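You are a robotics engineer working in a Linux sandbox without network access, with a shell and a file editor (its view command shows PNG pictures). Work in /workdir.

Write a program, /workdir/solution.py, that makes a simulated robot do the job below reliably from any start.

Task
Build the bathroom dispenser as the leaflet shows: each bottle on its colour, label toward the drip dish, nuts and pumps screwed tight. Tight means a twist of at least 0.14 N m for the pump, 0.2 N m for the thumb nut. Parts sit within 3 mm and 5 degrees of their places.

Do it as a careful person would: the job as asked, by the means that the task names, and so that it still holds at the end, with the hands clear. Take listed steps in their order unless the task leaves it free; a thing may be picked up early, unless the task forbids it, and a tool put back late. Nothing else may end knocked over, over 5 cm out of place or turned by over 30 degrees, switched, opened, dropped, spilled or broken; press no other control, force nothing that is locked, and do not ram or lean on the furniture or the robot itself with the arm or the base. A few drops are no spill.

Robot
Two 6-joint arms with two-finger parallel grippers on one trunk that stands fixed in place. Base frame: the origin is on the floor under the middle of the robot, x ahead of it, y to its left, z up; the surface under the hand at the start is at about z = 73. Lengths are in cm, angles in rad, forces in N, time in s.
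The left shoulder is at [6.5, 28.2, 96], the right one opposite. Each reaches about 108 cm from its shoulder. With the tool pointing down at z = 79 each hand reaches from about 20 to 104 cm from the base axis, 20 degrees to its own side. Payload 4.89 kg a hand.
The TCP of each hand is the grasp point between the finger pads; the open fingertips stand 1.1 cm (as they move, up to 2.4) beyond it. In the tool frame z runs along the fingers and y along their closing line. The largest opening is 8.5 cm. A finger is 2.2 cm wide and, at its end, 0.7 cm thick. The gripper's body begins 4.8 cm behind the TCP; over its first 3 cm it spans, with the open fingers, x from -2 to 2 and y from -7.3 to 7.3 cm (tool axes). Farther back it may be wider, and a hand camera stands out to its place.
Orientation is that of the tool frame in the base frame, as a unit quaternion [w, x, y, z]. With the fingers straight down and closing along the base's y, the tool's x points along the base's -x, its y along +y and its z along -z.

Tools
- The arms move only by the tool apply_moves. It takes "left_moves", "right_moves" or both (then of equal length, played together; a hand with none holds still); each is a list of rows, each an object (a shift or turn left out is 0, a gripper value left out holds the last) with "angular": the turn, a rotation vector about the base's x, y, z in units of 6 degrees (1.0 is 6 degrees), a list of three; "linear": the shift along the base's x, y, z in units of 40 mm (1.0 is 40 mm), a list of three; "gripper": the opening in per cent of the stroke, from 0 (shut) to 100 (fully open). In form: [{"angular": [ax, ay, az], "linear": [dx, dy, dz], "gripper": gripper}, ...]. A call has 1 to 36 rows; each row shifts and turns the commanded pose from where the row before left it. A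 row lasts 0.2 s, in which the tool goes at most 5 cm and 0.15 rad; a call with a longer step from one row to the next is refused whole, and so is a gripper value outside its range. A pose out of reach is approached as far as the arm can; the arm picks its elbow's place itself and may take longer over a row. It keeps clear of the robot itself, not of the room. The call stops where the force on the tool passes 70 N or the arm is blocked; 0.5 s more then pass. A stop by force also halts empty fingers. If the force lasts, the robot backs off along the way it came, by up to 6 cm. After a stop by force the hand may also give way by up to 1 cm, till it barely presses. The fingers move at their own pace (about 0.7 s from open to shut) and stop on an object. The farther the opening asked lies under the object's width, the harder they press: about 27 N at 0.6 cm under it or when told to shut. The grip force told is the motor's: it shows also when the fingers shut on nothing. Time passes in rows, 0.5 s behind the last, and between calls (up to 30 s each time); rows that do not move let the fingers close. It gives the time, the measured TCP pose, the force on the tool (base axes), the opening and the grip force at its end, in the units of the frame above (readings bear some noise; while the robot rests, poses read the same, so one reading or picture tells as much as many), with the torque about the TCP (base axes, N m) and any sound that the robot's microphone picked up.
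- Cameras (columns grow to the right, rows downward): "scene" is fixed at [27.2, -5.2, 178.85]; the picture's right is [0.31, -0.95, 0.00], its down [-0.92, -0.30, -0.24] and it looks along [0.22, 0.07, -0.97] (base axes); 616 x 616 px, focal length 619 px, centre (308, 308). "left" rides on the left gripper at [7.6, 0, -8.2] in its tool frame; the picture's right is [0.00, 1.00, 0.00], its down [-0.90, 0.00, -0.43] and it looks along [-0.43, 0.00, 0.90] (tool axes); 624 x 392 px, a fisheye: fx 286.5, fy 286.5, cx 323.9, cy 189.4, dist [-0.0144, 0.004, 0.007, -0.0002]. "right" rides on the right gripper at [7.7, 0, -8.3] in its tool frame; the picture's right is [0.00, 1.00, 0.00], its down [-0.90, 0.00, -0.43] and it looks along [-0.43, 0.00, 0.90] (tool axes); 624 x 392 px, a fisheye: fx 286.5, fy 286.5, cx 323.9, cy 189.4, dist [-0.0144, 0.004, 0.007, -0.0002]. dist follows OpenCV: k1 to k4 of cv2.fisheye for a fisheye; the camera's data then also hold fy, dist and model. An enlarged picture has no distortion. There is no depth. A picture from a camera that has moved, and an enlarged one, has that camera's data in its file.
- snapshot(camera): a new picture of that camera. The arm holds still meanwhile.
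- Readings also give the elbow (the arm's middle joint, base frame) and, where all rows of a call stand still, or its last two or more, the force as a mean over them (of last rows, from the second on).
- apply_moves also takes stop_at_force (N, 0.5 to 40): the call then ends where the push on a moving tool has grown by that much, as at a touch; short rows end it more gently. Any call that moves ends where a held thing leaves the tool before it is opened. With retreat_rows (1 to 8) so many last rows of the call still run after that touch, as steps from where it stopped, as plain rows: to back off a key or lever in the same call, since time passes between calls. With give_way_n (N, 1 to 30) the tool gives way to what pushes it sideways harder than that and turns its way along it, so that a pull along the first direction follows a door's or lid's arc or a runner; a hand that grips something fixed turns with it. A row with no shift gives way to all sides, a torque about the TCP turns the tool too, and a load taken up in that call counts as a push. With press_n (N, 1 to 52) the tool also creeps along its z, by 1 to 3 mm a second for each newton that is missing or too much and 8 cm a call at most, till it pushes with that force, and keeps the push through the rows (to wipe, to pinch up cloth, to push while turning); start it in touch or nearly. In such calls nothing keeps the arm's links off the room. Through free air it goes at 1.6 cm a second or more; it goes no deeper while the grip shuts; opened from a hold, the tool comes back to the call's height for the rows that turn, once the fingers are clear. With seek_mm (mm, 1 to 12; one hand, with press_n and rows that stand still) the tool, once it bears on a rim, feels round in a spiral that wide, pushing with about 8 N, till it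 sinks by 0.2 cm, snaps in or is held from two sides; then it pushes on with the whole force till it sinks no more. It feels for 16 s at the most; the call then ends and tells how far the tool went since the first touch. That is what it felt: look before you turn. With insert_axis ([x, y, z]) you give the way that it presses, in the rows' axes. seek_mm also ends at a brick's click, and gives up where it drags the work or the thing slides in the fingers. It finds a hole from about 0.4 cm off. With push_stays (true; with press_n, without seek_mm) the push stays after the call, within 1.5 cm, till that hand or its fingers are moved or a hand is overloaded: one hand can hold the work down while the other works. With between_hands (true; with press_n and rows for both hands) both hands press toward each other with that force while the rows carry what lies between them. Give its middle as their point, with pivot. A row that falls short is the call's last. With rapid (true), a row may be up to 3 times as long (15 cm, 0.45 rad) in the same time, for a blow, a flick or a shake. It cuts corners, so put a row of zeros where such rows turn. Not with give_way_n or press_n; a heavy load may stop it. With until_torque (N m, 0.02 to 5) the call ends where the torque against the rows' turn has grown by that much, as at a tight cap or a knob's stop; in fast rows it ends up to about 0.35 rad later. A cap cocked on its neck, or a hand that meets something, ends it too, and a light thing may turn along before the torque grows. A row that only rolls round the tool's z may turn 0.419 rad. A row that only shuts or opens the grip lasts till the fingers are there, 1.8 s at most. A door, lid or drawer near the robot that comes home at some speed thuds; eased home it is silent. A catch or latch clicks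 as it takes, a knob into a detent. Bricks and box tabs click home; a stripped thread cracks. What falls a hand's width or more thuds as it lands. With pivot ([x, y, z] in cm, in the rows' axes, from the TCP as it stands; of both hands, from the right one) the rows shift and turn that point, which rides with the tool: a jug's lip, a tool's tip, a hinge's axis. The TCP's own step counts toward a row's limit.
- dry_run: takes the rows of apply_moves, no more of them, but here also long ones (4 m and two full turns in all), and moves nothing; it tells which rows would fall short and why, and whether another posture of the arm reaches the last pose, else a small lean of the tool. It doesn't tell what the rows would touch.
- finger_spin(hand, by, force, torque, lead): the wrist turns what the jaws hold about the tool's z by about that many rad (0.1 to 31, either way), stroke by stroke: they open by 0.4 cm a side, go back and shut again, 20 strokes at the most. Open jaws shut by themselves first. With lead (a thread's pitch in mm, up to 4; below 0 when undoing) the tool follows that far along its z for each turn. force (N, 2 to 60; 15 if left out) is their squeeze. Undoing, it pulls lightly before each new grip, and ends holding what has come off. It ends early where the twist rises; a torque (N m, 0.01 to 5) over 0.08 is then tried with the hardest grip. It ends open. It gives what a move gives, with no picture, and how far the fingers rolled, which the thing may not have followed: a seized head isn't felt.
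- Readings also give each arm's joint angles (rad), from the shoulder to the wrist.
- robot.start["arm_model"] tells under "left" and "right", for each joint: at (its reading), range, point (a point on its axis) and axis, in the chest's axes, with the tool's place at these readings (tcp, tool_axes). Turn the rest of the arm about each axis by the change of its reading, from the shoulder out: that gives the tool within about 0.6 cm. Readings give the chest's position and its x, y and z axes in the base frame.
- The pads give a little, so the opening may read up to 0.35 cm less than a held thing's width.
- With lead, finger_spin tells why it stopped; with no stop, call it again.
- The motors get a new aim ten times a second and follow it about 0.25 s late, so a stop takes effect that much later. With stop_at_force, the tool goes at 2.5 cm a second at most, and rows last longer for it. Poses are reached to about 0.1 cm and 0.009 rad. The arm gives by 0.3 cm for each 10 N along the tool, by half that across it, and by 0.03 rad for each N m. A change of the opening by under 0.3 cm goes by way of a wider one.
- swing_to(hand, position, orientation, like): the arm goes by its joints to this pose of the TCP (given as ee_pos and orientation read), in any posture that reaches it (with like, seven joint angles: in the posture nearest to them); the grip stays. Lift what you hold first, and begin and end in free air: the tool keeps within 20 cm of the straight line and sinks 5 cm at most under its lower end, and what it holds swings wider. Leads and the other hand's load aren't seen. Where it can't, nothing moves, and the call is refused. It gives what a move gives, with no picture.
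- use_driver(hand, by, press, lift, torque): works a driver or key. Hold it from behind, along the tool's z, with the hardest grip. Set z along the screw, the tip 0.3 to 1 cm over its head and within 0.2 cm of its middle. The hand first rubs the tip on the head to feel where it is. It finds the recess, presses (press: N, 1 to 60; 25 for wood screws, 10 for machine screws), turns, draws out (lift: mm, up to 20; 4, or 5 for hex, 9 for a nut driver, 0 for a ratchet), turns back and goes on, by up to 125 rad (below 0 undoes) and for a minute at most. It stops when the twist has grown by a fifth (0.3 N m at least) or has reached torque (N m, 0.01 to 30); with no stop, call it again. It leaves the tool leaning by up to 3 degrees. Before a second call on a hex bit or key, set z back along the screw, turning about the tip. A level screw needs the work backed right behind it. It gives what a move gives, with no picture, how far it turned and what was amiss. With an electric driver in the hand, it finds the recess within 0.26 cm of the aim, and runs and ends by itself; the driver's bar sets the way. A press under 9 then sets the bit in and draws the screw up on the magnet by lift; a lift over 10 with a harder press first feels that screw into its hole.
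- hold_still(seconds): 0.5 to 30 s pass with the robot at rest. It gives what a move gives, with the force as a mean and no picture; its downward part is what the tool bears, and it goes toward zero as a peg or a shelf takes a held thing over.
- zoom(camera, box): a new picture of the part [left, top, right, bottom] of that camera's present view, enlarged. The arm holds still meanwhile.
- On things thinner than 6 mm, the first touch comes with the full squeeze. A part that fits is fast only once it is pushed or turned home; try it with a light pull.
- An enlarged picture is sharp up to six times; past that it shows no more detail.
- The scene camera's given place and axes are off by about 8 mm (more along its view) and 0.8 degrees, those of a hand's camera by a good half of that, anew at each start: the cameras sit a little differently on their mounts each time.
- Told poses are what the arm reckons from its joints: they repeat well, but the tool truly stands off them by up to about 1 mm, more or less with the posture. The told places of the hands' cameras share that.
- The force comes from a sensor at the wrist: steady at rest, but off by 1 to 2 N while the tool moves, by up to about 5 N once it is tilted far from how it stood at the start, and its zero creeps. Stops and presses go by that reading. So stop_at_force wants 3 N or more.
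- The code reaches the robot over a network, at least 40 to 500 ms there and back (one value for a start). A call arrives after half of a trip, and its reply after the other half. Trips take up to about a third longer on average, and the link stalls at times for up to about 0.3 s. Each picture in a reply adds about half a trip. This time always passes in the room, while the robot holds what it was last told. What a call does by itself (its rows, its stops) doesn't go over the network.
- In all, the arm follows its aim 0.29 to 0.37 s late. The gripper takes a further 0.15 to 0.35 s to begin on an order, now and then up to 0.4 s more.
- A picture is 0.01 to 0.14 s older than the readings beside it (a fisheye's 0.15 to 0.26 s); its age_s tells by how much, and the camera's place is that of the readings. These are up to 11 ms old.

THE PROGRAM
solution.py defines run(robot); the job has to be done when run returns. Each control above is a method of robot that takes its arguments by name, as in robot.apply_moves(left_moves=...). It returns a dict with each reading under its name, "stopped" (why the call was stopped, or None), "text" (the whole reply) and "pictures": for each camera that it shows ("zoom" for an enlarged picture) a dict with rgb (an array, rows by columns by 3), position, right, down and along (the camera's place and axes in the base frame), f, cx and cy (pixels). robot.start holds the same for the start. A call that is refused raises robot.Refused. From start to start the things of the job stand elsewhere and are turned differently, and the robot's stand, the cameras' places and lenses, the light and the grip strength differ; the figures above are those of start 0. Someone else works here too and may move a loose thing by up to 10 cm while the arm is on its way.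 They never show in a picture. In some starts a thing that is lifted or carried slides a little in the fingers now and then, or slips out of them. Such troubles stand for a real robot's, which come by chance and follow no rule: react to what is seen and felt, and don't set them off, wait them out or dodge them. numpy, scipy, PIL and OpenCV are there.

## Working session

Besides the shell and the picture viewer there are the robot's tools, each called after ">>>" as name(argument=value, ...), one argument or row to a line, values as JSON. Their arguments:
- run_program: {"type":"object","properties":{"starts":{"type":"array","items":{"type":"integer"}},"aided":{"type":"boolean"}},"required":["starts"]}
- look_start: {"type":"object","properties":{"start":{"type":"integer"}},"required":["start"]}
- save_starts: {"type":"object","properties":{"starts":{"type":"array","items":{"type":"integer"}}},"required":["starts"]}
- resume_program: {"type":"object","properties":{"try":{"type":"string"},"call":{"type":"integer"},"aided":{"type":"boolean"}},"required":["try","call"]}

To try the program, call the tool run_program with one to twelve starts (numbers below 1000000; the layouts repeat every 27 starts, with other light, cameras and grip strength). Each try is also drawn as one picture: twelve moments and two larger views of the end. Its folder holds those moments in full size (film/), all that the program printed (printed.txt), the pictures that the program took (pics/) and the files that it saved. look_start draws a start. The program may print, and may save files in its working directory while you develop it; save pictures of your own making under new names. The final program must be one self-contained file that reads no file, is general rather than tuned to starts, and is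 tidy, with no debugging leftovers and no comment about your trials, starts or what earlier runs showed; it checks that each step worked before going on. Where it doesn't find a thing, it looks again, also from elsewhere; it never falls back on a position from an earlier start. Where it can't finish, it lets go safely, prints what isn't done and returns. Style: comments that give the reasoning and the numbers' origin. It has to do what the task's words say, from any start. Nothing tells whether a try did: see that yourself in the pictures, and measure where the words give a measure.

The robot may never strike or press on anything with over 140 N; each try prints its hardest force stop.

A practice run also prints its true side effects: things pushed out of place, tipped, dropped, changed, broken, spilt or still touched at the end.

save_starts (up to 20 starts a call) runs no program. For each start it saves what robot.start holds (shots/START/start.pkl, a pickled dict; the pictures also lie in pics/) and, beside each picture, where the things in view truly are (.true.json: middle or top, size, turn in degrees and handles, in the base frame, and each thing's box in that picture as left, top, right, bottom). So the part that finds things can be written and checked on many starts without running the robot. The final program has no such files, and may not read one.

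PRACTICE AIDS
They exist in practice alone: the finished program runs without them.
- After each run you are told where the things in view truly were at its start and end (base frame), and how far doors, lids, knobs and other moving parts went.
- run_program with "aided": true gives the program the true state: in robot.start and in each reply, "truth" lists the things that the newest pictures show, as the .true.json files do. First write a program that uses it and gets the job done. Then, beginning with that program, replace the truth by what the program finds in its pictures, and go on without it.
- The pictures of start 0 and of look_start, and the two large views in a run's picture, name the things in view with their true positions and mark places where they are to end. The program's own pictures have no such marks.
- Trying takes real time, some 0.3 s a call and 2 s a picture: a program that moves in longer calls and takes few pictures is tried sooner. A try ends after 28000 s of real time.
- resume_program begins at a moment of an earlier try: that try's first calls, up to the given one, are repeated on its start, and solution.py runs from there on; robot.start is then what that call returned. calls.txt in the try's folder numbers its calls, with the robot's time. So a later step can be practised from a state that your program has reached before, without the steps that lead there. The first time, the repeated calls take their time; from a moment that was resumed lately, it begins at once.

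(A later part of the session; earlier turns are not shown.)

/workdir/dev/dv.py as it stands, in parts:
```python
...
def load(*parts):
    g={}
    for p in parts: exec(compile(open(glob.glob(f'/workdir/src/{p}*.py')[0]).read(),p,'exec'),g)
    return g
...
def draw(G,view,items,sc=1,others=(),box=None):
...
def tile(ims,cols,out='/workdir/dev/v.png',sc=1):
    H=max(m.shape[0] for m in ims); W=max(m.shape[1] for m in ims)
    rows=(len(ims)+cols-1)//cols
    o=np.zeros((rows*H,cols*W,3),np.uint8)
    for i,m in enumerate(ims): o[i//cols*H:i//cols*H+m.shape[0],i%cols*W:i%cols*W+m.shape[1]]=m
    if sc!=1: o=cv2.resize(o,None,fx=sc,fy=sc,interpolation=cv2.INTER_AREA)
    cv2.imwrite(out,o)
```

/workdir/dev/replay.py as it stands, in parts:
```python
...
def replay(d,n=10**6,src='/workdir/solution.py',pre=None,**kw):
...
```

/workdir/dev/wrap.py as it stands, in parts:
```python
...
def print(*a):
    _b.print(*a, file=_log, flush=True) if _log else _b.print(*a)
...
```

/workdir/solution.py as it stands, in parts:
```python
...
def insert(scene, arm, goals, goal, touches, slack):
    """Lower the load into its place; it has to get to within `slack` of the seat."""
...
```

```bash
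cd /workdir && cat dev/wrap.py dev/replay.py dev/s2.py dev/build.py dev/dv.py dev/mont.py dev/m.py
```

```text
# ---- dev wrapper: records replies, logs to a file, can replay a recorded try up to a call ----
import pickle as _pk, time as _t, os as _os, builtins as _b, traceback as _tb
REPLAY = globals().get('REPLAY')   # (folder, number of calls) or None
_log = None
def print(*a):
    _b.print(*a, file=_log, flush=True) if _log else _b.print(*a)
class _End(BaseException): pass
class _Rec:
    def __init__(s, robot):
        s.r = robot; s.Refused = robot.Refused; s.n = 0; s.old = []; s.t0 = _t.time(); s.truth = {}; s.clock = 0
        s.out = open('rec.pkl', 'wb'); s.start = robot.start
        if REPLAY:
            with open(REPLAY[0] + '/rec.pkl', 'rb') as f:
                s.start = _pk.load(f)
                try:
                    while len(s.old) < REPLAY[1]: s.old.append(_pk.load(f))
                except EOFError: pass
        _pk.dump(s.start, s.out); s.note(s.start)
    def note(s, r):
        if r.get('truth'): s.last_truth = r['truth']
        for t in r.get('truth', []): s.truth[(t['name'], tuple(np.round(np.array(t['centre']) / 2)))] = t
    def __getattr__(s, name):
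        def call(**k):
            if s.n < len(s.old):
                nm, k0, r = s.old[s.n]
                if nm != name: print('REPLAY DIVERGES at', s.n + 1, nm, name); raise _End()
                keep = r
                r = {**r, 'pictures': {c: {**p, 'rgb': cv2.imdecode(p['rgb'], 1)} for c, p in r.get('pictures', {}).items()}}
            else:
                r = getattr(s.r, name)(**k)
                keep = {**r, 'pictures': {c: {**p, 'rgb': cv2.imencode('.png', p['rgb'])[1]} for c, p in r.get('pictures', {}).items()}}
            s.n += 1; _pk.dump((name, k, keep), s.out); s.out.flush(); s.note(r); s.clock = r.get('clock', s.clock)
            if name != 'zoom':
                h = k.get('hand') or ('left' if 'left_moves' in k else 'right')
                o = {a: b for a, b in k.items() if not a.endswith('moves') and a != 'hand'}
                print(f"   [{s.n}] {s.clock:.0f}s/{_t.time()-s.t0:.0f}r {name[:6]} {h[0]} n{len(k.get(h+'_moves',[]))} {o or ''} p{r[h+'_ee_pos']} F{r[h+'_contact_force']} Tz{r[h+'_torque'][2]} op{r[h+'_opening']}/{r[h+'_grip_force']} {r['stopped'] or ''}",
                      *[l for l in r['text'].split('\n') if l and not l.startswith(('left', 'right', 'chest', 'clock', 'truth'))])
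            else: print(f"   [{s.n}] zoom {k['camera'][0]}")
            return r
        return call
_fit = fit
_names = {id(v): k for k, v in list(globals().items()) if isinstance(v, Shape)}
VERBOSE = globals().get('VERBOSE', 1)
def fit(shape, T, views, *a, **k):
    F, share = _fit(shape, T, views, *a, **k)
    if VERBOSE and shape not in (PUMP_BODY,) and (share > .3 or VERBOSE > 1 or len(views) < 3):
        print(f"      fit {_names.get(id(shape))} v{len(views)} s{share:.2f} {F[:3,3].round(2)} yaw {yaw_of(F):.1f} tilt {tilt_of(F):.1f} d {(F-T)[:3,3].round(2)} {gap(F,T)[1]:.1f}")
    return F, share
_run = run
def run(robot):
    global _log
    np.set_printoptions(precision=2, suppress=True, linewidth=200)
    _log = open('log.txt', 'w'); r = _Rec(robot); globals()['REC'] = r
    try: _run(r)
    except _End: pass
    except Exception: print(_tb.format_exc()); _b.print(_tb.format_exc()[-600:])
    _pk.dump(list(r.truth.values()), open('truth.pkl', 'wb'))
    _b.print(f'real {_t.time()-r.t0:.0f} cpu {_t.process_time():.0f}', *[l.strip() for l in open('log.txt') if l.startswith(('!', 'Not', 'The'))][-6:], sep='\n')
"""python3 dev/replay.py runs/NNN [calls] : run solution.py offline on the recorded replies (log in /tmp/replay/log.txt)"""
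import sys,os
def replay(d,n=10**6,src='/workdir/solution.py',pre=None,**kw):
    d=os.path.abspath(d); G={'REPLAY':(d,n),**kw}; cwd=os.getcwd()
    w=f'/tmp/replay/{os.path.basename(d)}'; os.makedirs(w,exist_ok=True); os.chdir(w)
    exec(compile(open(src).read(),src,'exec'),G); G['REPLAY']=(d,n)
    class Fake:
        start=None
        class Refused(Exception): pass
        def __getattr__(s,n): raise G['_End']()
    S=G['Scene']; init=S.__init__
    def keep(self,r): G['SC']=self; init(self,r)
    S.__init__=keep
    if pre: pre(G)
    G['run'](Fake()); os.chdir(cwd); G['_log']=None; return G
if __name__=='__main__': replay(sys.argv[1],*map(int,sys.argv[2:]))
def run(robot):
    sc=Scene(robot); sc.survey()
    for p in sc.parts: print(p.kind.name,p.T[:3,3],round(yaw_of(p.T)),round(tilt_of(p.T)),p.pocket)
    print('! missing',{k.name:sc.missing(k) for k in KINDS.values() if sc.missing(k)},len(sc.hints))
    sc.find(KINDS['pump'])
    for p in sc.loose():
        sc.inspect(p); print(p.kind.name,p.T[:3,3],round(yaw_of(p.T)),round(tilt_of(p.T)),p.pocket)
    print('! missing',{k.name:sc.missing(k) for k in KINDS.values() if sc.missing(k)},len(sc.hints))
    import pickle
    pickle.dump((sc.base,[(p.kind.name,p.T,p.pocket) for p in sc.parts],sc.bare),open('scene.pkl','wb'))
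"""python3 dev/build.py [extra dev files...] : src/*.py (+extras) -> solution.py"""
import glob,sys
t=''.join(open(f).read() for f in sorted(glob.glob('/workdir/src/*.py')))
for f in sys.argv[1:]: t+='\n\n'+open('/workdir/dev/'+f).read()
compile(t,'solution.py','exec')
open('/workdir/solution.py','w').write(t); print(len(t.split('\n')),'lines')
import json,glob,os,sys,cv2,numpy as np
def load(*parts):
    g={}
    for p in parts: exec(compile(open(glob.glob(f'/workdir/src/{p}*.py')[0]).read(),p,'exec'),g)
    return g
def pic(path):
    d=json.load(open(path[:-4]+'.json')); d['rgb']=cv2.imread(path)[:,:,::-1].copy(); return d
def draw(G,view,items,sc=1,others=(),box=None):
    m=view.rgb[:,:,::-1].copy()
    if sc!=1: m=cv2.resize(m,None,fx=sc,fy=sc,interpolation=cv2.INTER_CUBIC)
    for sh,T in items:
        P,_=G['outline'](sh,T,view,others)
        if len(P):
            for u in view.project(P)[0]:
                u=(u+.5)*sc-.5
                cv2.circle(m,(int(round(u[0]*8)),int(round(u[1]*8))),6,(255,0,255),-1,cv2.LINE_AA,3)
    return m
def tile(ims,cols,out='/workdir/dev/v.png',sc=1):
    H=max(m.shape[0] for m in ims); W=max(m.shape[1] for m in ims)
    rows=(len(ims)+cols-1)//cols
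    o=np.zeros((rows*H,cols*W,3),np.uint8)
    for i,m in enumerate(ims): o[i//cols*H:i//cols*H+m.shape[0],i%cols*W:i%cols*W+m.shape[1]]=m
    if sc!=1: o=cv2.resize(o,None,fx=sc,fy=sc,interpolation=cv2.INTER_AREA)
    cv2.imwrite(out,o)
import sys,cv2,numpy as np
out=sys.argv[1]; cols=int(sys.argv[2]); sc=float(sys.argv[3]); fs=sys.argv[4:]
ims=[]
for f in fs:
    m=cv2.imread(f); m=cv2.resize(m,None,fx=sc,fy=sc,interpolation=cv2.INTER_AREA) if sc!=1 else m
    cv2.putText(m,f.split('/')[-1][:-4],(4,16),0,0.55,(0,0,255),2); ims.append(m)
H=max(m.shape[0] for m in ims); W=max(m.shape[1] for m in ims)
rows=(len(ims)+cols-1)//cols
o=np.zeros((rows*H,cols*W,3),np.uint8)
for i,m in enumerate(ims): o[i//cols*H:i//cols*H+m.shape[0],i%cols*W:i%cols*W+m.shape[1]]=m
cv2.imwrite(out,o)
import cv2,numpy as np,json,pickle
for k in range(3):
    ims=[cv2.imread(f'shots/{i}/pics/000_scene.png') for i in range(k*9,k*9+9)]
    ims=[cv2.putText(m,str(k*9+j),(10,40),0,1.2,(0,0,255),2) for j,m in enumerate(ims)]
    cv2.imwrite(f'dev/m{k}.png',np.vstack([np.hstack(ims[r*3:r*3+3]) for r in range(3)]))
for i in range(27):
    s=pickle.load(open(f'shots/{i}/start.pkl','rb'))
    T={}
    for c in ['scene','left','right']:
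        for t in json.load(open(f'shots/{i}/pics/000_{c}.true.json'))['things']:
            T[(t['name'],tuple(t['centre']))]=t
    p=s['pictures']['scene']
    print(i,'L',s['left_ee_pos'],'R',s['right_ee_pos'],'cam',p['position'],np.round(p['along'],2),p['f'],s['chest position'])
    print('   ','; '.join(f"{n.split()[0] if 'bottle' in n else n.split()[-1]} {c[0]},{c[1]},{c[2]} {int(t['yaw'])}"+(f"/{t['tilt']}" if t['tilt'] else '') for (n,c),t in sorted(T.items()) if n.split()[-1] in('bottle','sleeve','dish','bar','nut','pump','base')))
# NOTES (dev only)
Leaflet: 1 base 2 dish 3 bottles 4 sleeves 5 bar 6 nuts 7 pumps; top view shows spouts toward the dish. Pockets left->right: green, cream, orange.
27 layouts saved in shots/N (dev/m.py prints truth). Base at x 56..71,y -9..16; bar (-14,0), sleeves (+4/+11,-20.5), rack (-1,-30.5), leaflet ~(+32,-4), flask handle (-2.5,+47.8). Table z=73.
Pumps lie (head down 10 deg), or hang upright on rack edge (5,7,8,15,16,20,22,24,26), or are in the table gap (1: tilt150, 5: tilt127). Scene camera varies a lot -> use hand cameras.
apply_moves returns no pictures; zoom = 624x624 pinhole with same axes as camera. Hand camera error up to 1.2 cm along view -> self-calibrate on base (gives 0.2 mm consistency).
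Dims: base 12x27x2, pockets x=2.6 pitch 6 outer 2.68 inner 2.54 top 3.3, patch 2.0; dish frame x=-3.5 outer 2.18x8.88 w .19 top 2.7; posts (2.6,+-11.6) r .38 top 14.4
bottle half 2.3 shoulder 10.4 neck r1.2 top 12.8 ri .87; label on truth -y face. pump: collar r1.62 z0..1.8, stem .45, head r1.18 z3.2..4.4, spout z4.05 len3.35, tip -8.85 r.26
nut r1.3 h1.4, r2 1.04, r3 .9 at 1.75; sleeve r.875 ri.56 h10.5; board 12x4x.75; rack 22x4x9.4 holes r.4 pitch 7.5; bar holes R1.35 r.47
Gripper: tip 1.1 open, 2.25 at 3.4cm, 2.4 shut; pad 3.75 long; finger outer = op/2+1.25; knuckle +-7.3 open(z-3.3..-9.2), 6.6 at 3.4, 6.1 shut; box x-5.3 z-7.8..-12.2; camera x6.3..9.7 z-7.9..-11.6
```

```bash
cd /workdir && python3 dev/build.py wrap.py && ls runs/016_start1 runs/016_start22 && grep -n "zoom" runs/016_start1/log.txt | head -40 | tail -25; time python3 dev/replay.py runs/016_start1 54; tail -20 /tmp/replay/016_start1/log.txt | cut -c1-220
```

```text
1923 lines
runs/016_start1:
calls.txt
film
film.png
log.txt
pics
printed.txt
rec.pkl
scene.pkl
solution.py
truth.pkl

runs/016_start22:
calls.txt
film
film.png
log.txt
pics
printed.txt
rec.pkl
scene.pkl
solution.py
truth.pkl
15:   [12] zoom l
17:   [14] zoom l
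19:   [16] zoom l
21:   [18] zoom l
23:   [20] zoom l
25:   [22] zoom l
27:   [24] zoom l
30:   [27] zoom r
32:   [29] zoom r
34:   [31] zoom r
36:   [33] zoom r
38:   [35] zoom r
40:   [37] zoom r
42:   [39] zoom r
44:   [41] zoom r
46:   [43] zoom r
128:   [45] zoom r
130:   [47] zoom r
132:   [49] zoom r
136:   [51] zoom r
138:   [53] zoom r
140:   [55] zoom r
144:   [57] zoom r
146:   [59] zoom r
148:   [61] zoom r
real 26 cpu 35
! Trying again, since the right arm did not arrive (None).
      fit PUMP v6 s0.66 [ 80.51 -10.18  74.7 ] yaw 15.8 tilt 92.0 d [ 0.01 -0.   -0.01] 3.4
      fit PUMP v6 s0.67 [ 78.18 -25.33  74.75] yaw 10.3 tilt 90.6 d [ 0.   -0.01 -0.  ] 1.9
      fit PUMP v2 s0.41 [ 71.6  -44.8   76.43] yaw -166.4 tilt 148.7 d [ 0.01 -0.01  0.  ] 1.6
      fit PUMP v4 s0.34 [38.48 25.64 80.46] yaw -65.4 tilt 151.9 d [-0.02 -0.01 -0.02] 0.4
      fit PUMP v2 s0.17 [ 46.74 -33.5   81.42] yaw -79.7 tilt 6.5 d [-0.05  0.01  0.  ] 0.7
      fit PUMP v2 s0.29 [ 66.42 -42.88  82.35] yaw -159.8 tilt 1.7 d [ 0.05 -0.   -0.04] 1.0
      fit PUMP v1 s0.44 [48.93 47.11 82.69] yaw -135.9 tilt 6.8 d [-0.02 -0.    0.01] 0.2
      fit PUMP v2 s0.16 [ 46.75 -26.81  82.8 ] yaw 33.2 tilt 7.4 d [0.02 0.01 0.03] 1.2
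      fit PUMP v2 s0.34 [55.96 47.12 82.51] yaw -14.5 tilt 4.0 d [-0.02  0.01 -0.02] 1.6
      fit PUMP v6 s0.31 [ 36.97 -12.76  77.69] yaw 81.8 tilt 165.9 d [ 0.   -0.01 -0.  ] 1.5
      fit PUMP v2 s0.37 [ 39.5  -27.51  84.33] yaw 67.0 tilt 26.6 d [0.02 0.02 0.05] 0.9
      fit PUMP v6 s0.30 [ 37.2  -12.98  77.05] yaw 85.7 tilt 172.6 d [ 0. -0. -0.] 1.9
      fit PUMP v6 s0.31 [38.69 10.13 75.52] yaw 104.7 tilt 146.7 d [ 0.01 -0.01  0.01] 1.2
      fit NUT v6 s0.73 [39.17 10.36 73.  ] yaw -1.8 tilt 0.0 d [-0.04 -0.02  0.  ] 1.8
      fit NUT v4 s0.64 [ 44.06 -32.43  73.  ] yaw 1.6 tilt 0.0 d [ 0.05 -0.   -0.01] 1.6
      fit NUT v2 s0.39 [ 63.58 -44.77  72.98] yaw -1.6 tilt 0.0 d [-0.03  0.25 -0.02] 1.6
      fit NUT v2 s0.35 [ 63.77 -47.97  72.98] yaw 1.6 tilt 0.0 d [-0.04 -0.15 -0.02] 1.6
   [44] 97s/26r apply_ r n7  p[78.33, -10.77, 102.03] F[0.2, -0.8, -0.2] Tz-0.02 op8.53/0.0 
! Trying again, since the right arm did not arrive (None).
REPLAY DIVERGES at 45 zoom apply_moves
real	0m26.291s
user	0m33.526s
sys	0m1.141s
```

>>> run_program(
  starts=[0,2],
  aided=true,
)

```text
start 0: the program ran to its end; ended at 153 s after 72 calls; force stops 0; side effects: disp shampoo is still touched; picture: runs/017_start0/film.png
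truly, at the start (base frame, cm): shampoo bottle middle [54.9, 32.6, 79.4], turned -21.0 degrees; conditioner bottle middle [68.4, 6.9, 79.4], turned 16.0 degrees; shower gel bottle middle [43.1, 34.4, 79.4], turned -117.0 degrees; teak sleeve middle [60.0, -14.5, 79.0], turned 90.0 degrees; teak sleeve middle [66.9, -14.5, 79.0], turned 90.0 degrees; drip dish middle [53.1, 25.1, 73.9], turned 178.0 degrees; lock bar middle [42.0, 6.0, 74.6], turned -90.0 degrees; thumb nut middle [41.3, -15.5, 74.0], turned -67.0 degrees; thumb nut middle [57.6, -19.7, 74.0], turned 17.0 degrees; pump middle [68.8, -21.5, 74.4], turned 16.0 degrees; pump middle [72.5, -23.2, 75.1], turned 113.0 degrees; pump middle [67.9, -5.8, 75.1], turned -148.0 degrees; flask handle middle [53.5, 53.8, 78.8], turned -90.0 degrees; block battery middle [58.5, -41.5, 73.9], turned -90.0 degrees; fuse middle [67.5, -41.5, 74.1], turned -90.0 degrees; dispenser base middle [56.0, 6.0, 80.2], turned -90.0 degrees
truly, at the end (base frame, cm): shampoo bottle middle [54.8, 32.6, 81.4], turned -21.0 degrees; conditioner bottle middle [68.4, 6.9, 79.4], turned 16.0 degrees; shower gel bottle middle [43.1, 34.4, 79.4], turned -117.0 degrees; teak sleeve middle [60.0, -14.5, 79.0], turned 90.0 degrees; teak sleeve middle [66.9, -14.5, 79.0], turned 90.0 degrees; drip dish middle [52.5, 6.1, 75.9], turned 90.0 degrees; lock bar middle [42.0, 6.0, 74.6], turned -90.0 degrees; thumb nut middle [41.3, -15.5, 74.0], turned -67.0 degrees; thumb nut middle [57.6, -19.7, 74.0], turned 17.0 degrees; pump middle [68.8, -21.5, 74.4], turned 16.0 degrees; pump middle [72.5, -23.2, 75.1], turned 113.0 degrees; pump middle [67.9, -5.8, 75.1], turned -148.0 degrees; flask handle middle [53.5, 53.8, 78.8], turned -90.0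 degrees; steel lid middle [43.0, 54.5, 75.3], turned -90.0 degrees; dispenser base middle [56.0, 6.0, 80.2], turned -90.0 degrees; spout collar middle [63.5, 64.1, 76.2], turned -90.0 degrees
real 217 cpu 54
! Trying again, since the bottle sits too badly in the fingers.
! Trying again, since the bottle sits too badly in the fingers.
! Trying again, since the bottle sits too badly in the fingers.
! Trying again, since the bottle sits too badly in the fingers.
! Trying again, since the bottle sits too badly in the fingers.
Not done, since the bottle could not be put in place: the bottles, the sleeves, the lock bar.

start 2: the program ran to its end; ended at 194 s after 81 calls; force stops 0; side effects: disp drip is still touched; picture: runs/017_start2/film.png
truly, at the start (base frame, cm): shampoo bottle middle [52.7, 25.6, 79.4], turned 115.0 degrees; conditioner bottle middle [43.5, 22.1, 79.4], turned -82.0 degrees; shower gel bottle middle [43.0, 14.4, 79.4], turned -124.0 degrees; teak sleeve middle [60.0, -24.5, 79.0], turned 90.0 degrees; teak sleeve middle [67.0, -24.5, 79.0], turned 91.0 degrees; drip dish middle [68.1, 16.7, 73.9], turned 104.0 degrees; lock bar middle [42.6, -4.2, 74.6], turned -90.0 degrees; thumb nut middle [39.6, -33.0, 74.0], turned 163.0 degrees; thumb nut middle [35.9, -14.7, 74.0], turned -157.0 degrees; pump middle [54.6, -23.9, 74.7], turned -61.0 degrees; pump middle [85.4, -41.5, 75.1], turned -147.0 degrees; pump middle [69.6, -13.3, 74.3], turned 22.0 degrees; dispenser base middle [56.0, -4.0, 80.2], turned -90.0 degrees; block battery middle [58.5, -51.5, 73.9], turned -90.0 degrees; fuse middle [67.5, -51.5, 74.1], turned -90.0 degrees; leaflet middle [84.2, -4.2, 86.3], turned -91.0 degrees
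truly, at the end (base frame, cm): shampoo bottle middle [52.7, 25.6, 79.4], turned 115.0 degrees; conditioner bottle middle [43.5, 22.1, 79.4], turned -82.0 degrees; shower gel bottle middle [43.0, 14.4, 79.4], turned -124.0 degrees; teak sleeve middle [60.0, -24.5, 79.0], turned 90.0 degrees; teak sleeve middle [67.0, -24.5, 79.0], turned 91.0 degrees; drip dish middle [52.6, -4.1, 78.8], turned 90.0 degrees; lock bar middle [42.6, -4.2, 74.6], turned -90.0 degrees; thumb nut middle [39.6, -33.0, 74.0], turned 163.0 degrees; thumb nut middle [35.9, -14.7, 74.0], turned -157.0 degrees; pump middle [54.6, -23.9, 74.7], turned -61.0 degrees; pump middle [85.4, -41.5, 75.1], turned -147.0 degrees; pump middle [69.6, -13.3, 74.3], turned 22.0 degrees; dispenser base middle [56.0, -4.0, 80.2], turned -90.0 degrees; leaflet middle [84.2, -4.2, 86.3], turned -91.0 degrees; block battery middle [58.5, -51.5, 73.9], turned -90.0 degrees; fuse middle [67.5, -51.5, 74.1], turned -90.0 degrees
real 258 cpu 54
! Trying again, since the left arm has no clear way.
! Trying again, since the left arm has no clear way.
! Trying again, since the left arm has no clear way.
! Trying again, since the left arm has no clear way.
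! Trying again, since the left arm has no clear way.
Not done, since the dish could not be put in place: the drip dish, the bottles, the sleeves, the lock bar.
```

```bash
cd /workdir && for s in 0 2; do echo == $s; awk '/\[44\]/{f=1} f' runs/017_start$s/log.txt | cut -c1-200 | head -70; done
```

```text
== 0
   [44] 94s/117r apply_ r n15  p[47.55, -24.34, 110.49] F[0.0, -0.7, -0.3] Tz0.02 op8.53/0.0 
   [45] 98s/121r apply_ l n16  p[48.65, 25.04, 83.06] F[-0.1, -0.2, -0.9] Tz0.01 op5.45/0.1 
   [46] zoom l
      fit DISH v1 s0.60 [53.04 24.94 72.92] yaw 89.5 tilt 0.0 d [-0.1  -0.05 -0.01] 0.1
   [47] 100s/123r apply_ l n3  p[48.55, 25.11, 79.6] F[0.0, -0.6, 0.7] Tz0.0 op5.45/0.1 
   [48] 102s/125r apply_ l n8 {'stop_at_force': 7.0} p[48.56, 25.0, 76.07] F[-0.2, 0.3, 0.0] Tz0.01 op5.45/0.1 
   [49] 104s/127r apply_ l n1  p[48.55, 25.02, 76.07] F[-0.2, 0.2, -0.2] Tz0.02 op3.6/26.2 
   [50] 106s/129r apply_ l n4 {'stop_at_force': 25} p[48.54, 25.04, 77.59] F[-0.6, 0.5, -1.3] Tz0.01 op3.6/26.4 
   [51] 107s/131r apply_ l n1  p[48.54, 25.03, 78.1] F[-0.1, -0.3, -1.1] Tz0.01 op3.6/26.8 
   [52] 114s/140r apply_ l n29  p[52.46, 10.49, 81.03] F[0.4, -0.1, -0.8] Tz0.0 op3.6/26.4 
   [53] zoom l
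   [54] zoom r
      fit BASE v1 s0.65 [55.87  6.07 73.  ] yaw -0.2 tilt 0.0 d [-0.08  0.07  0.09] 0.0
   [55] zoom r
      fit None v2 s0.81 [52.44 10.41 81.06] yaw 89.4 tilt 179.3 d [-0.02  0.    0.02] 0.7
   [56] 116s/148r apply_ l n3  p[52.45, 10.59, 81.01] F[0.2, -0.9, -1.1] Tz0.0 op3.6/25.7 
   [57] 119s/152r apply_ l n13 {'stop_at_force': 7.0} p[52.53, 10.64, 78.07] F[0.7, -0.2, -0.2] Tz0.01 op3.6/26.9 stopped in row 13 (left hand): the force on the tool changed by as much as was asked; 
   [58] 120s/153r apply_ l n1  p[52.53, 10.64, 78.06] F[-0.8, -0.6, -0.4] Tz0.01 op4.52/0.1 
   [59] 122s/156r apply_ l n7  p[52.64, 10.66, 85.12] F[-0.4, -0.2, -1.1] Tz-0.01 op4.52/0.0 
   [60] zoom l
   [61] zoom r
      fit DISH v2 s0.83 [52.52  6.12 75.02] yaw -0.3 tilt 2.2 d [0.07 0.11 0.1 ] 2.2
The dish sits 1.6 mm and 2.2 degrees off its place.
   [62] 127s/162r apply_ l n14  p[48.03, 32.93, 97.84] F[-0.7, -0.2, -0.7] Tz-0.04 op8.53/0.1 
   [63] zoom l
      fit BOTTLE v1 s0.72 [43.07 34.52 72.9 ] yaw 62.0 tilt 0.0 d [-0.04 -0.   -0.1 ] 1.4
   [64] 128s/165r apply_ l n4  p[40.58, 36.49, 97.98] F[0.0, -0.4, -0.3] Tz-0.01 op8.53/0.0 
   [65] zoom l
      fit BOTTLE v1 s0.77 [43.06 34.44 72.8 ] yaw 63.0 tilt 0.0 d [-0.01 -0.08 -0.1 ] 1.0
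   [66] 144s/191r apply_ l n7  p[54.82, 32.74, 93.02] F[-0.8, -0.4, -0.2] Tz0.02 op4.24/0.2 
   [67] zoom l
      fit BOTTLE v1 s0.65 [54.87 32.69 72.9 ] yaw 69.2 tilt 0.0 d [ 0.04  0.01 -0.12] 3.9
   [68] 146s/194r apply_ l n3  p[54.93, 32.78, 89.44] F[-0.3, 0.2, -0.6] Tz0.01 op4.24/0.1 
   [69] 148s/196r apply_ l n8 {'stop_at_force': 7.0} p[54.84, 32.8, 85.94] F[-0.3, -0.9, -0.7] Tz0.01 op4.24/0.0 
   [70] 150s/198r apply_ l n1  p[54.84, 32.8, 85.94] F[-0.1, -0.6, 0.1] Tz0.01 op2.4/26.8 
   [71] 152s/199r apply_ l n4 {'stop_at_force': 25} p[54.76, 32.82, 87.44] F[-0.1, 0.0, -3.7] Tz-0.01 op2.4/26.9 
   [72] 153s/201r apply_ l n1  p[54.76, 32.81, 87.86] F[0.1, -1.1, -2.5] Tz0.01 op2.4/26.4 
! Trying again, since the bottle sits too badly in the fingers.
! Trying again, since the bottle sits too badly in the fingers.
! Trying again, since the bottle sits too badly in the fingers.
! Trying again, since the bottle sits too badly in the fingers.
! Trying again, since the bottle sits too badly in the fingers.
! Trying again, since the bottle sits too badly in the fingers.
! Trying again, since the bottle sits too badly in the fingers.
Not done, since the bottle could not be put in place: the bottles, the sleeves, the lock bar.
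== 2
   [44] 114s/132r apply_ r n11  p[79.99, -40.08, 110.86] F[0.5, 0.4, 0.3] Tz0.0 op8.51/0.0 
   [45] zoom r
   [46] 118s/136r apply_ r n9  p[73.66, -27.42, 97.48] F[1.3, 0.3, -0.2] Tz-0.06 op8.51/0.0 
   [47] zoom r
   [48] 121s/140r apply_ r n8  p[68.15, -40.04, 97.97] F[0.3, 0.1, 0.6] Tz0.01 op8.51/0.0 
   [49] zoom r
   [50] 126s/146r apply_ r n14  p[84.82, -55.62, 97.63] F[-0.2, 0.2, 0.7] Tz-0.02 op8.51/0.1 
   [51] zoom r
      fit BAR v1 s0.78 [42.5  -4.01 74.21] yaw 0.4 tilt 0.0 d [-0.12  0.1   0.01] 0.0
      fit SLEEVE v1 s0.70 [ 60.02 -24.4   73.86] yaw -2.8 tilt 0.0 d [-0. -0. -0.] 0.0
      fit SLEEVE v2 s0.88 [ 67.07 -24.4   73.84] yaw -3.3 tilt 0.0 d [ 0.02  0.05 -0.03] 0.1
      fit DISH v1 s0.61 [68.19 16.78 73.03] yaw 13.8 tilt 0.0 d [ 0.06 -0.06 -0.02] 0.5
      fit PUMP v2 s0.83 [ 71.27 -14.84  74.7 ] yaw -158.9 tilt 89.8 d [ 0.02  0.09 -0.01] 2.4
      fit PUMP v4 s0.69 [ 83.82 -39.78  75.03] yaw -108.7 tilt 99.9 d [-0.01  0.   -0.  ] 0.8
   [52] 133s/155r apply_ r n14  p[47.52, -34.23, 110.58] F[-1.2, -0.7, 1.8] Tz-0.09 op8.51/0.0 
   [53] 136s/159r apply_ l n12  p[68.32, 16.74, 83.13] F[0.0, 0.4, 0.0] Tz-0.01 op5.44/0.0 
   [54] zoom l
      fit DISH v1 s0.75 [68.14 16.58 73.12] yaw 14.3 tilt 0.0 d [-0.06 -0.2   0.09] 0.4
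   [55] 138s/162r apply_ l n3  p[68.08, 16.56, 79.81] F[0.3, 0.5, -0.1] Tz-0.01 op5.44/0.0 
   [56] 141s/164r apply_ l n8 {'stop_at_force': 7.0} p[68.22, 16.55, 76.28] F[0.2, 0.5, 0.2] Tz-0.01 op5.44/0.1 
   [57] 144s/167r apply_ l n1  p[68.22, 16.55, 76.31] F[-0.1, -0.3, 0.3] Tz-0.02 op3.6/27.9 
   [58] 146s/169r apply_ l n4 {'stop_at_force': 25} p[68.19, 16.56, 77.75] F[-0.3, 0.5, -1.4] Tz-0.01 op3.6/27.3 
   [59] 147s/171r apply_ l n1  p[68.2, 16.58, 78.26] F[0.4, 0.6, -0.8] Tz-0.04 op3.6/27.9 
   [60] 153s/178r apply_ l n23  p[52.6, -3.98, 81.33] F[0.3, 0.6, -1.0] Tz0.01 op3.6/27.3 
   [61] zoom l
   [62] zoom r
      fit BASE v1 s0.74 [56.03 -3.96 73.26] yaw -0.0 tilt 0.0 d [-0.01 -0.06  0.19] 0.0
   [63] zoom r
      fit None v2 s0.78 [52.57 -4.1  81.54] yaw 89.9 tilt 179.5 d [ 0.03 -0.13  0.22] 0.8
! Trying again, since the dish sits too badly in the fingers.
   [64] 164s/198r apply_ l n29  p[62.08, 32.18, 78.02] F[0.1, 0.2, -0.7] Tz-0.02 op3.6/28.1 
   [65] zoom l
   [66] zoom r
      fit None v2 s0.76 [61.94 32.4  77.88] yaw 120.1 tilt 178.6 d [-0.09  0.21 -0.13] 1.0
   [67] 167s/204r apply_ l n3  p[62.09, 31.96, 78.19] F[0.1, 0.4, -1.2] Tz-0.02 op3.6/27.3 
   [68] 170s/207r apply_ l n7 {'stop_at_force': 7.0} p[62.16, 31.95, 76.32] F[0.1, 0.6, 1.0] Tz0.0 op3.6/27.2 stopped in row 7 (left hand): the force on the tool changed by as much as was asked; the c
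   [69] 171s/208r apply_ l n1  p[62.16, 31.95, 76.33] F[0.4, 0.7, 0.3] Tz0.01 op4.51/0.1 
   [70] 174s/210r apply_ l n7  p[62.17, 32.01, 83.31] F[0.0, 0.0, 0.1] Tz-0.01 op4.51/0.0 
   [71] zoom l
      fit DISH v1 s0.78 [61.98 32.29 73.21] yaw 29.8 tilt 0.1 d [-0.1   0.2  -0.01] 0.1
   [72] 176s/214r apply_ l n3  p[62.01, 32.28, 83.39] F[0.2, 0.2, -0.1] Tz-0.03 op5.44/0.0 
   [73] zoom l
      fit DISH v1 s0.77 [61.97 32.25 73.17] yaw 29.8 tilt 0.1 d [-0.01 -0.05 -0.04] 0.0
   [74] 179s/218r apply_ l n3  p[62.07, 32.18, 79.85] F[-0.3, 0.6, -0.1] Tz-0.02 op5.44/0.1 
   [75] 181s/220r apply_ l n8 {'stop_at_force': 7.0} p[61.97, 32.31, 76.28] F[0.5, 0.5, -0.1] Tz-0.02 op5.44/0.0 
   [76] 183s/222r apply_ l n1  p[61.96, 32.31, 76.29] F[0.2, 0.9, 0.1] Tz-0.03 op3.6/27.9 
   [77] 185s/225r apply_ l n4 {'stop_at_force': 25} p[61.95, 32.32, 77.82] F[0.2, 0.4, -0.9] Tz-0.02 op3.6/28.0 
   [78] 186s/226r apply_ l n1  p[61.97, 32.31, 78.3] F[0.1, 0.7, -1.5] Tz-0.02 op3.6/27.8 
   [79] 193s/235r apply_ l n25  p[52.59, -3.84, 81.2] F[-0.3, 0.5, -0.7] Tz-0.01 op3.6/28.0 
   [80] zoom l
   [81] zoom r
      fit None v2 s0.77 [52.54 -4.17 81.44] yaw 89.7 tilt 178.4 d [ 0.   -0.34  0.25] 1.3
! Trying again, since the dish sits too badly in the fingers.
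! Trying again, since the left arm has no clear way.
! Trying again, since the left arm has no clear way.
! Trying again, since the left arm has no clear way.
! Trying again, since the left arm has no clear way.
! Trying again, since the left arm has no clear way.
Not done, since the dish could not be put in place: the drip dish, the bottles, the sleeves, the lock bar.
```

```bash
cd /workdir && cat > dev/acc.py <<'E'
import pickle,sys,numpy as np
from scipy.spatial.transform import Rotation as R
np.set_printoptions(precision=2,suppress=True,linewidth=200,sign=' ')
def recs(d):
    with open(d+'/rec.pkl','rb') as f:
        out=[pickle.load(f)]
        try:
            while 1: out.append(pickle.load(f))
        except EOFError: return out
if __name__=='__main__':
    rs=recs(sys.argv[1]); prev=rs[0]; h=sys.argv[2]; cum=np.zeros(6)
    q=lambda r:R.from_quat(np.roll(r[h+'_orientation'],-1))
    for i,(n,k,r) in enumerate(rs[1:]):
        if n=='apply_moves' and h+'_moves' in k:
            d=sum(np.array(m.get('linear',[0,0,0]),float) for m in k[h+'_moves'])*4
            Q=q(prev)
            for m in k[h+'_moves']: Q=R.from_rotvec(np.radians(6)*np.array(m.get('angular',[0,0,0]),float))*Q
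            e=np.r_[np.array(r[h+'_ee_pos'])-prev[h+'_ee_pos']-d,np.degrees((q(r)*Q.inv()).as_rotvec())]
            cum+=e*(not r['stopped'])
            print(i+1,len(k[h+'_moves']),'d',d,'e',e,'cum',cum,'S' if r['stopped'] else '')
        if h+'_ee_pos' in r: prev=r
E
python3 dev/acc.py runs/017_start2 left
```

```text
1 1 d [ 0.    0.    1.04] e [ 0.03  0.02  0.01  0.    0.    0.  ] cum [ 0.03  0.02  0.01  0.    0.    0.  ] 
4 5 d [-1.35 -0.05  0.3 ] e [ 0.03  0.05 -0.02 -0.05  0.06  0.1 ] cum [ 0.06  0.07 -0.01 -0.05  0.06  0.1 ] 
7 14 d [  2.75  -7.85 -10.04] e [-0.04 -0.08  0.05 -0.17  0.08 -0.26] cum [ 0.02 -0.    0.03 -0.22  0.14 -0.16] 
9 11 d [-13.31   3.64   1.76] e [-0.03 -0.   -0.07  0.19 -0.07  0.12] cum [-0.01 -0.01 -0.04 -0.03  0.07 -0.04] 
11 11 d [ 14.46 -11.25   1.39] e [-0.05  0.03 -0.01  0.03 -0.07  0.06] cum [-0.05  0.02 -0.05  0.   -0.    0.02] 
13 12 d [-3.59 -4.7  -2.55] e [-0.01 -0.05  0.04 -0.11  0.06  0.18] cum [-0.07 -0.02 -0.01 -0.11  0.06  0.2 ] 
15 9 d [ 3.05  3.1   4.47] e [ 0.03  0.09 -0.04  0.01 -0.23 -0.4 ] cum [-0.04  0.06 -0.05 -0.1  -0.17 -0.2 ] 
17 17 d [-5.33 16.53 -1.92] e [ 0.05 -0.02  0.04  0.05  0.01  0.18] cum [ 0.01  0.04 -0.02 -0.05 -0.16 -0.02] 
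19 9 d [21.95  0.02 -0.04] e [-0.07 -0.02 -0.    0.16  0.01  0.16] cum [-0.06  0.02 -0.02  0.11 -0.15  0.14] 
21 9 d [  0.07  22.02   0.  ] e [ 0.08  0.03  0.02  0.16  0.01  0.16] cum [ 0.02  0.05 -0.    0.27 -0.14  0.29] 
23 9 d [-22.08  -0.03  -0.02] e [-0.07 -0.04  0.03 -0.28 -0.24 -0.35] cum [-0.05  0.01  0.03 -0.   -0.38 -0.06] 
25 15 d [-3.54 -6.58  6.11] e [ 0.02  0.05 -0.01  0.12  0.19  0.32] cum [-0.03  0.06  0.02  0.11 -0.19  0.26] 
53 12 d [ 20.52 -10.39 -27.32] e [ 0.08 -0.04 -0.06 -0.25  0.05 -0.35] cum [ 0.05  0.03 -0.04 -0.14 -0.14 -0.09] 
55 3 d [-0.13 -0.17 -3.35] e [-0.11 -0.01  0.03  0.2  -0.3   0.28] cum [-0.06  0.01 -0.01  0.06 -0.44  0.19] 
56 8 d [ 0.11  0.01 -3.53] e [ 0.03 -0.02  0.   -0.18  0.14  0.28] cum [-0.03 -0.01 -0.01 -0.12 -0.3   0.47] 
57 1 d [ 0.  0.  0.] e [ 0.    0.    0.03 -0.   -0.   -0.25] cum [-0.03 -0.01  0.02 -0.12 -0.3   0.22] 
58 4 d [ 0.   0.   1.5] e [-0.03  0.01 -0.06  0.    0.    0.  ] cum [-0.06 -0.   -0.04 -0.12 -0.3   0.22] 
59 1 d [ 0.   0.   0.5] e [ 0.01  0.02  0.01  0.    0.    0.  ] cum [-0.05  0.02 -0.03 -0.12 -0.3   0.22] 
60 23 d [-15.6  -20.52   3.  ] e [-0.   -0.04  0.07  0.38  0.22  0.01] cum [-0.05 -0.02  0.04  0.27 -0.08  0.23] 
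64 29 d [ 9.43 36.15 -3.29] e [ 0.05  0.01 -0.02 -0.02 -0.07 -0.26] cum [ 0.   -0.01  0.02  0.24 -0.15 -0.03] 
67 3 d [ 0.03 -0.22  0.16] e [-0.02  0.    0.01 -0.24 -0.03 -0.04] cum [-0.02 -0.    0.03  0.   -0.18 -0.07] 
68 7 d [ 0.02 -0.   -2.34] e [ 0.05 -0.01  0.47  0.07  0.05 -0.04] cum [-0.02 -0.    0.03  0.   -0.18 -0.07] S
69 1 d [ 0.  0.  0.] e [ 0.    0.    0.01  0.    0.    0.  ] cum [-0.02 -0.    0.04  0.   -0.18 -0.07] 
70 7 d [ 0.07  0.07  7.  ] e [-0.06 -0.01 -0.02  0.    0.    0.  ] cum [-0.08 -0.01  0.02  0.   -0.18 -0.07] 
72 3 d [-0.13  0.26  0.06] e [-0.03  0.01  0.02  0.01 -0.37  0.17] cum [-0.12 -0.01  0.04  0.01 -0.55  0.1 ] 
74 3 d [ 0.02 -0.05 -3.56] e [ 0.04 -0.05  0.02  0.16  0.34  0.07] cum [-0.08 -0.06  0.07  0.17 -0.2   0.17] 
75 8 d [-0.04  0.06 -3.52] e [-0.06  0.07 -0.05 -0.27  0.06  0.07] cum [-0.14  0.01  0.02 -0.1  -0.14  0.24] 
76 1 d [ 0.  0.  0.] e [-0.01  0.    0.01 -0.06 -0.1   0.  ] cum [-0.15  0.01  0.03 -0.16 -0.24  0.24] 
77 4 d [ 0.   0.   1.5] e [-0.01  0.01  0.03  0.    0.    0.  ] cum [-0.16  0.02  0.06 -0.16 -0.24  0.24] 
78 1 d [ 0.   0.   0.5] e [ 0.02 -0.01 -0.02  0.06  0.1  -0.  ] cum [-0.14  0.01  0.04 -0.1  -0.14  0.24] 
79 25 d [ -9.37 -36.12   2.89] e [-0.01 -0.03  0.01  0.06 -0.21 -0.19] cum [-0.14 -0.01  0.05 -0.04 -0.35  0.05] 
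```

```bash
cd /workdir && cat > dev/showfit.py <<'E'
"""python3 dev/showfit.py runs/NNN call [scale] : replay up to `call` and draw the last fit made (dev/v.png)"""
import sys; sys.path.insert(0,'/workdir/dev')
from replay import replay; import dv, os
d=sys.argv[1]; n=int(sys.argv[2]); sc=float(sys.argv[3]) if len(sys.argv)>3 else 1; back=int(sys.argv[4]) if len(sys.argv)>4 else 1
fits=[]
def pre(G):
    f=G['fit']
    def g(shape,T,views,spread,search=None,others=(),*a,**k):
        F,s=f(shape,T,views,spread,search,others,*a,**k)
        if G['REC'].n>=n-3: fits.append([dv.draw(G,v,[(shape,F)],sc,others) for v in views[:4]])
        return F,s
    G['fit']=g
G=replay(d,n,src=d+'/solution.py' if os.environ.get('OLD') else '/workdir/solution.py',pre=pre)
ims=[m for f in fits[-back:] for m in f]
dv.tile(ims,min(len(ims),2 if len(ims)<5 else 3))
E
OLD=1 python3 dev/showfit.py runs/017_start2 81
```

```text
Traceback (most recent call last):
  File "/workdir/dev/showfit.py", line 13, in <module>
    G=replay(d,n,src=d+'/solution.py' if os.environ.get('OLD') else '/workdir/solution.py',pre=pre)
  File "/workdir/dev/replay.py", line 6, in replay
    exec(compile(open(src).read(),src,'exec'),G); G['REPLAY']=(d,n)
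                 ~~~~^^^^^
FileNotFoundError: [Errno 2] No such file or directory: 'runs/017_start2/solution.py'
```

View /workdir/dev/v.png

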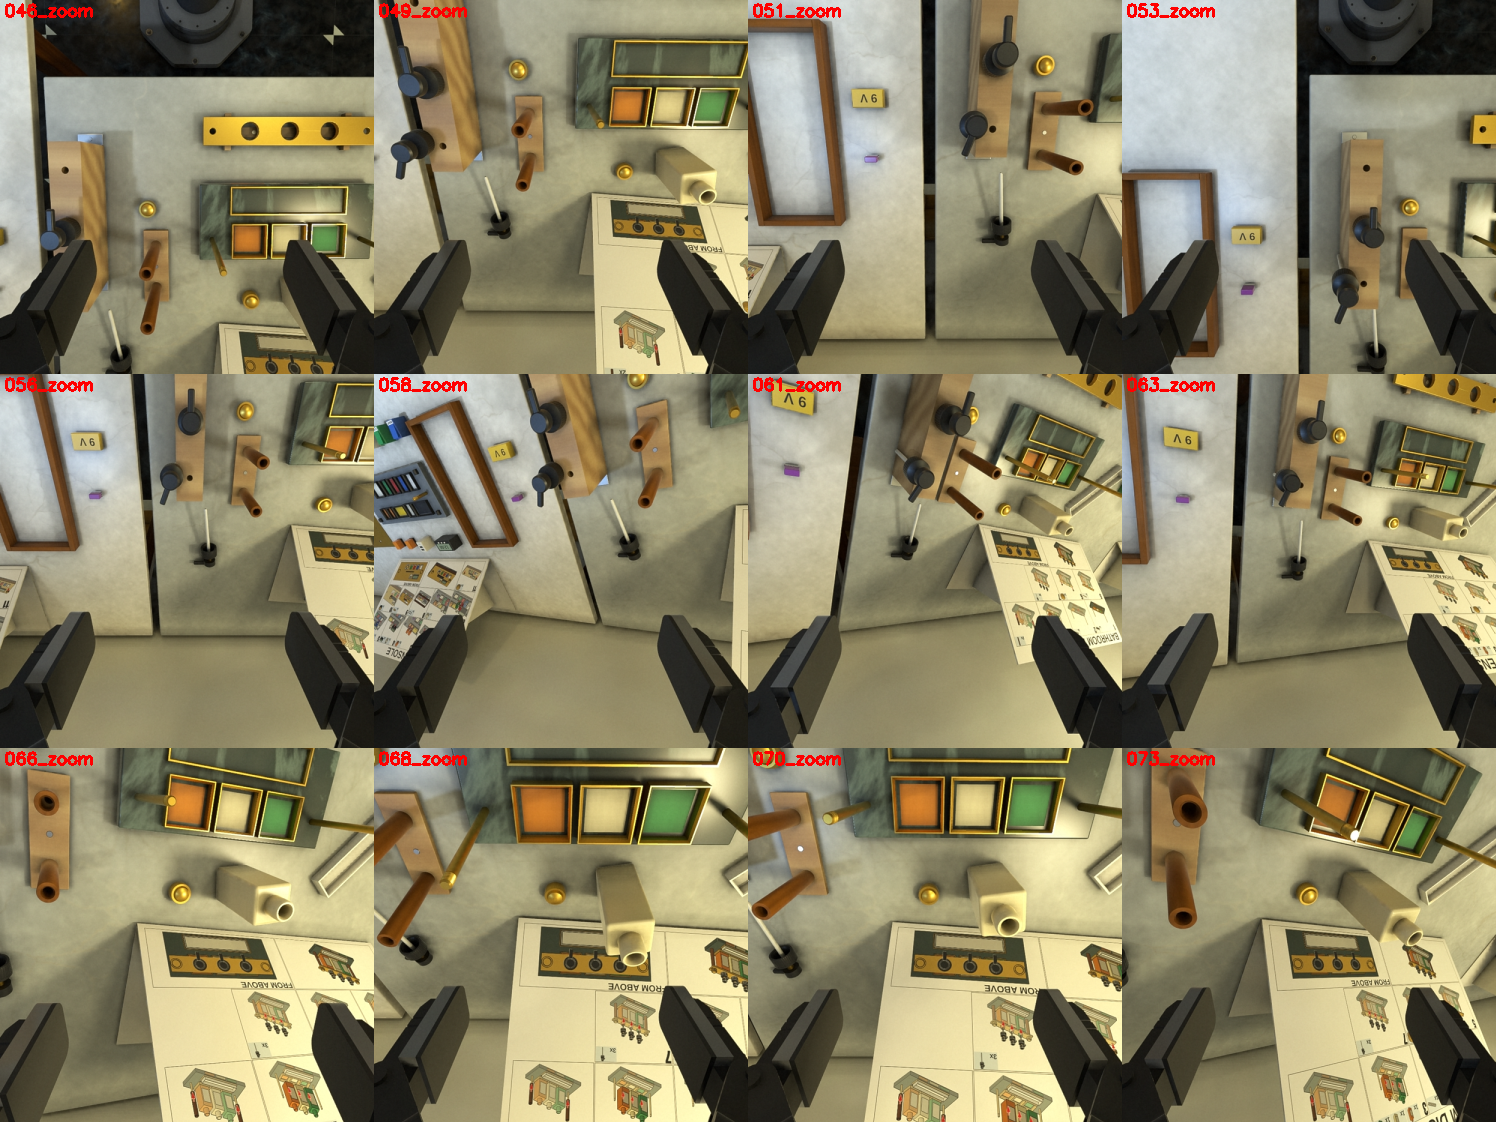

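```bash
cd /workdir && sed -i "s#d=sys.argv\[1\]; n#d=os.path.abspath(sys.argv[1]); n#" dev/showfit.py && OLD=1 python3 dev/showfit.py runs/017_start2 81
```

```text
real 58 cpu 66
! Trying again, since the left arm has no clear way.
! Trying again, since the left arm has no clear way.
! Trying again, since the left arm has no clear way.
! Trying again, since the left arm has no clear way.
! Trying again, since the left arm has no clear way.
Not done, since the dish could not be put in place: the drip dish, the bottles, the sleeves, the lock bar.
```

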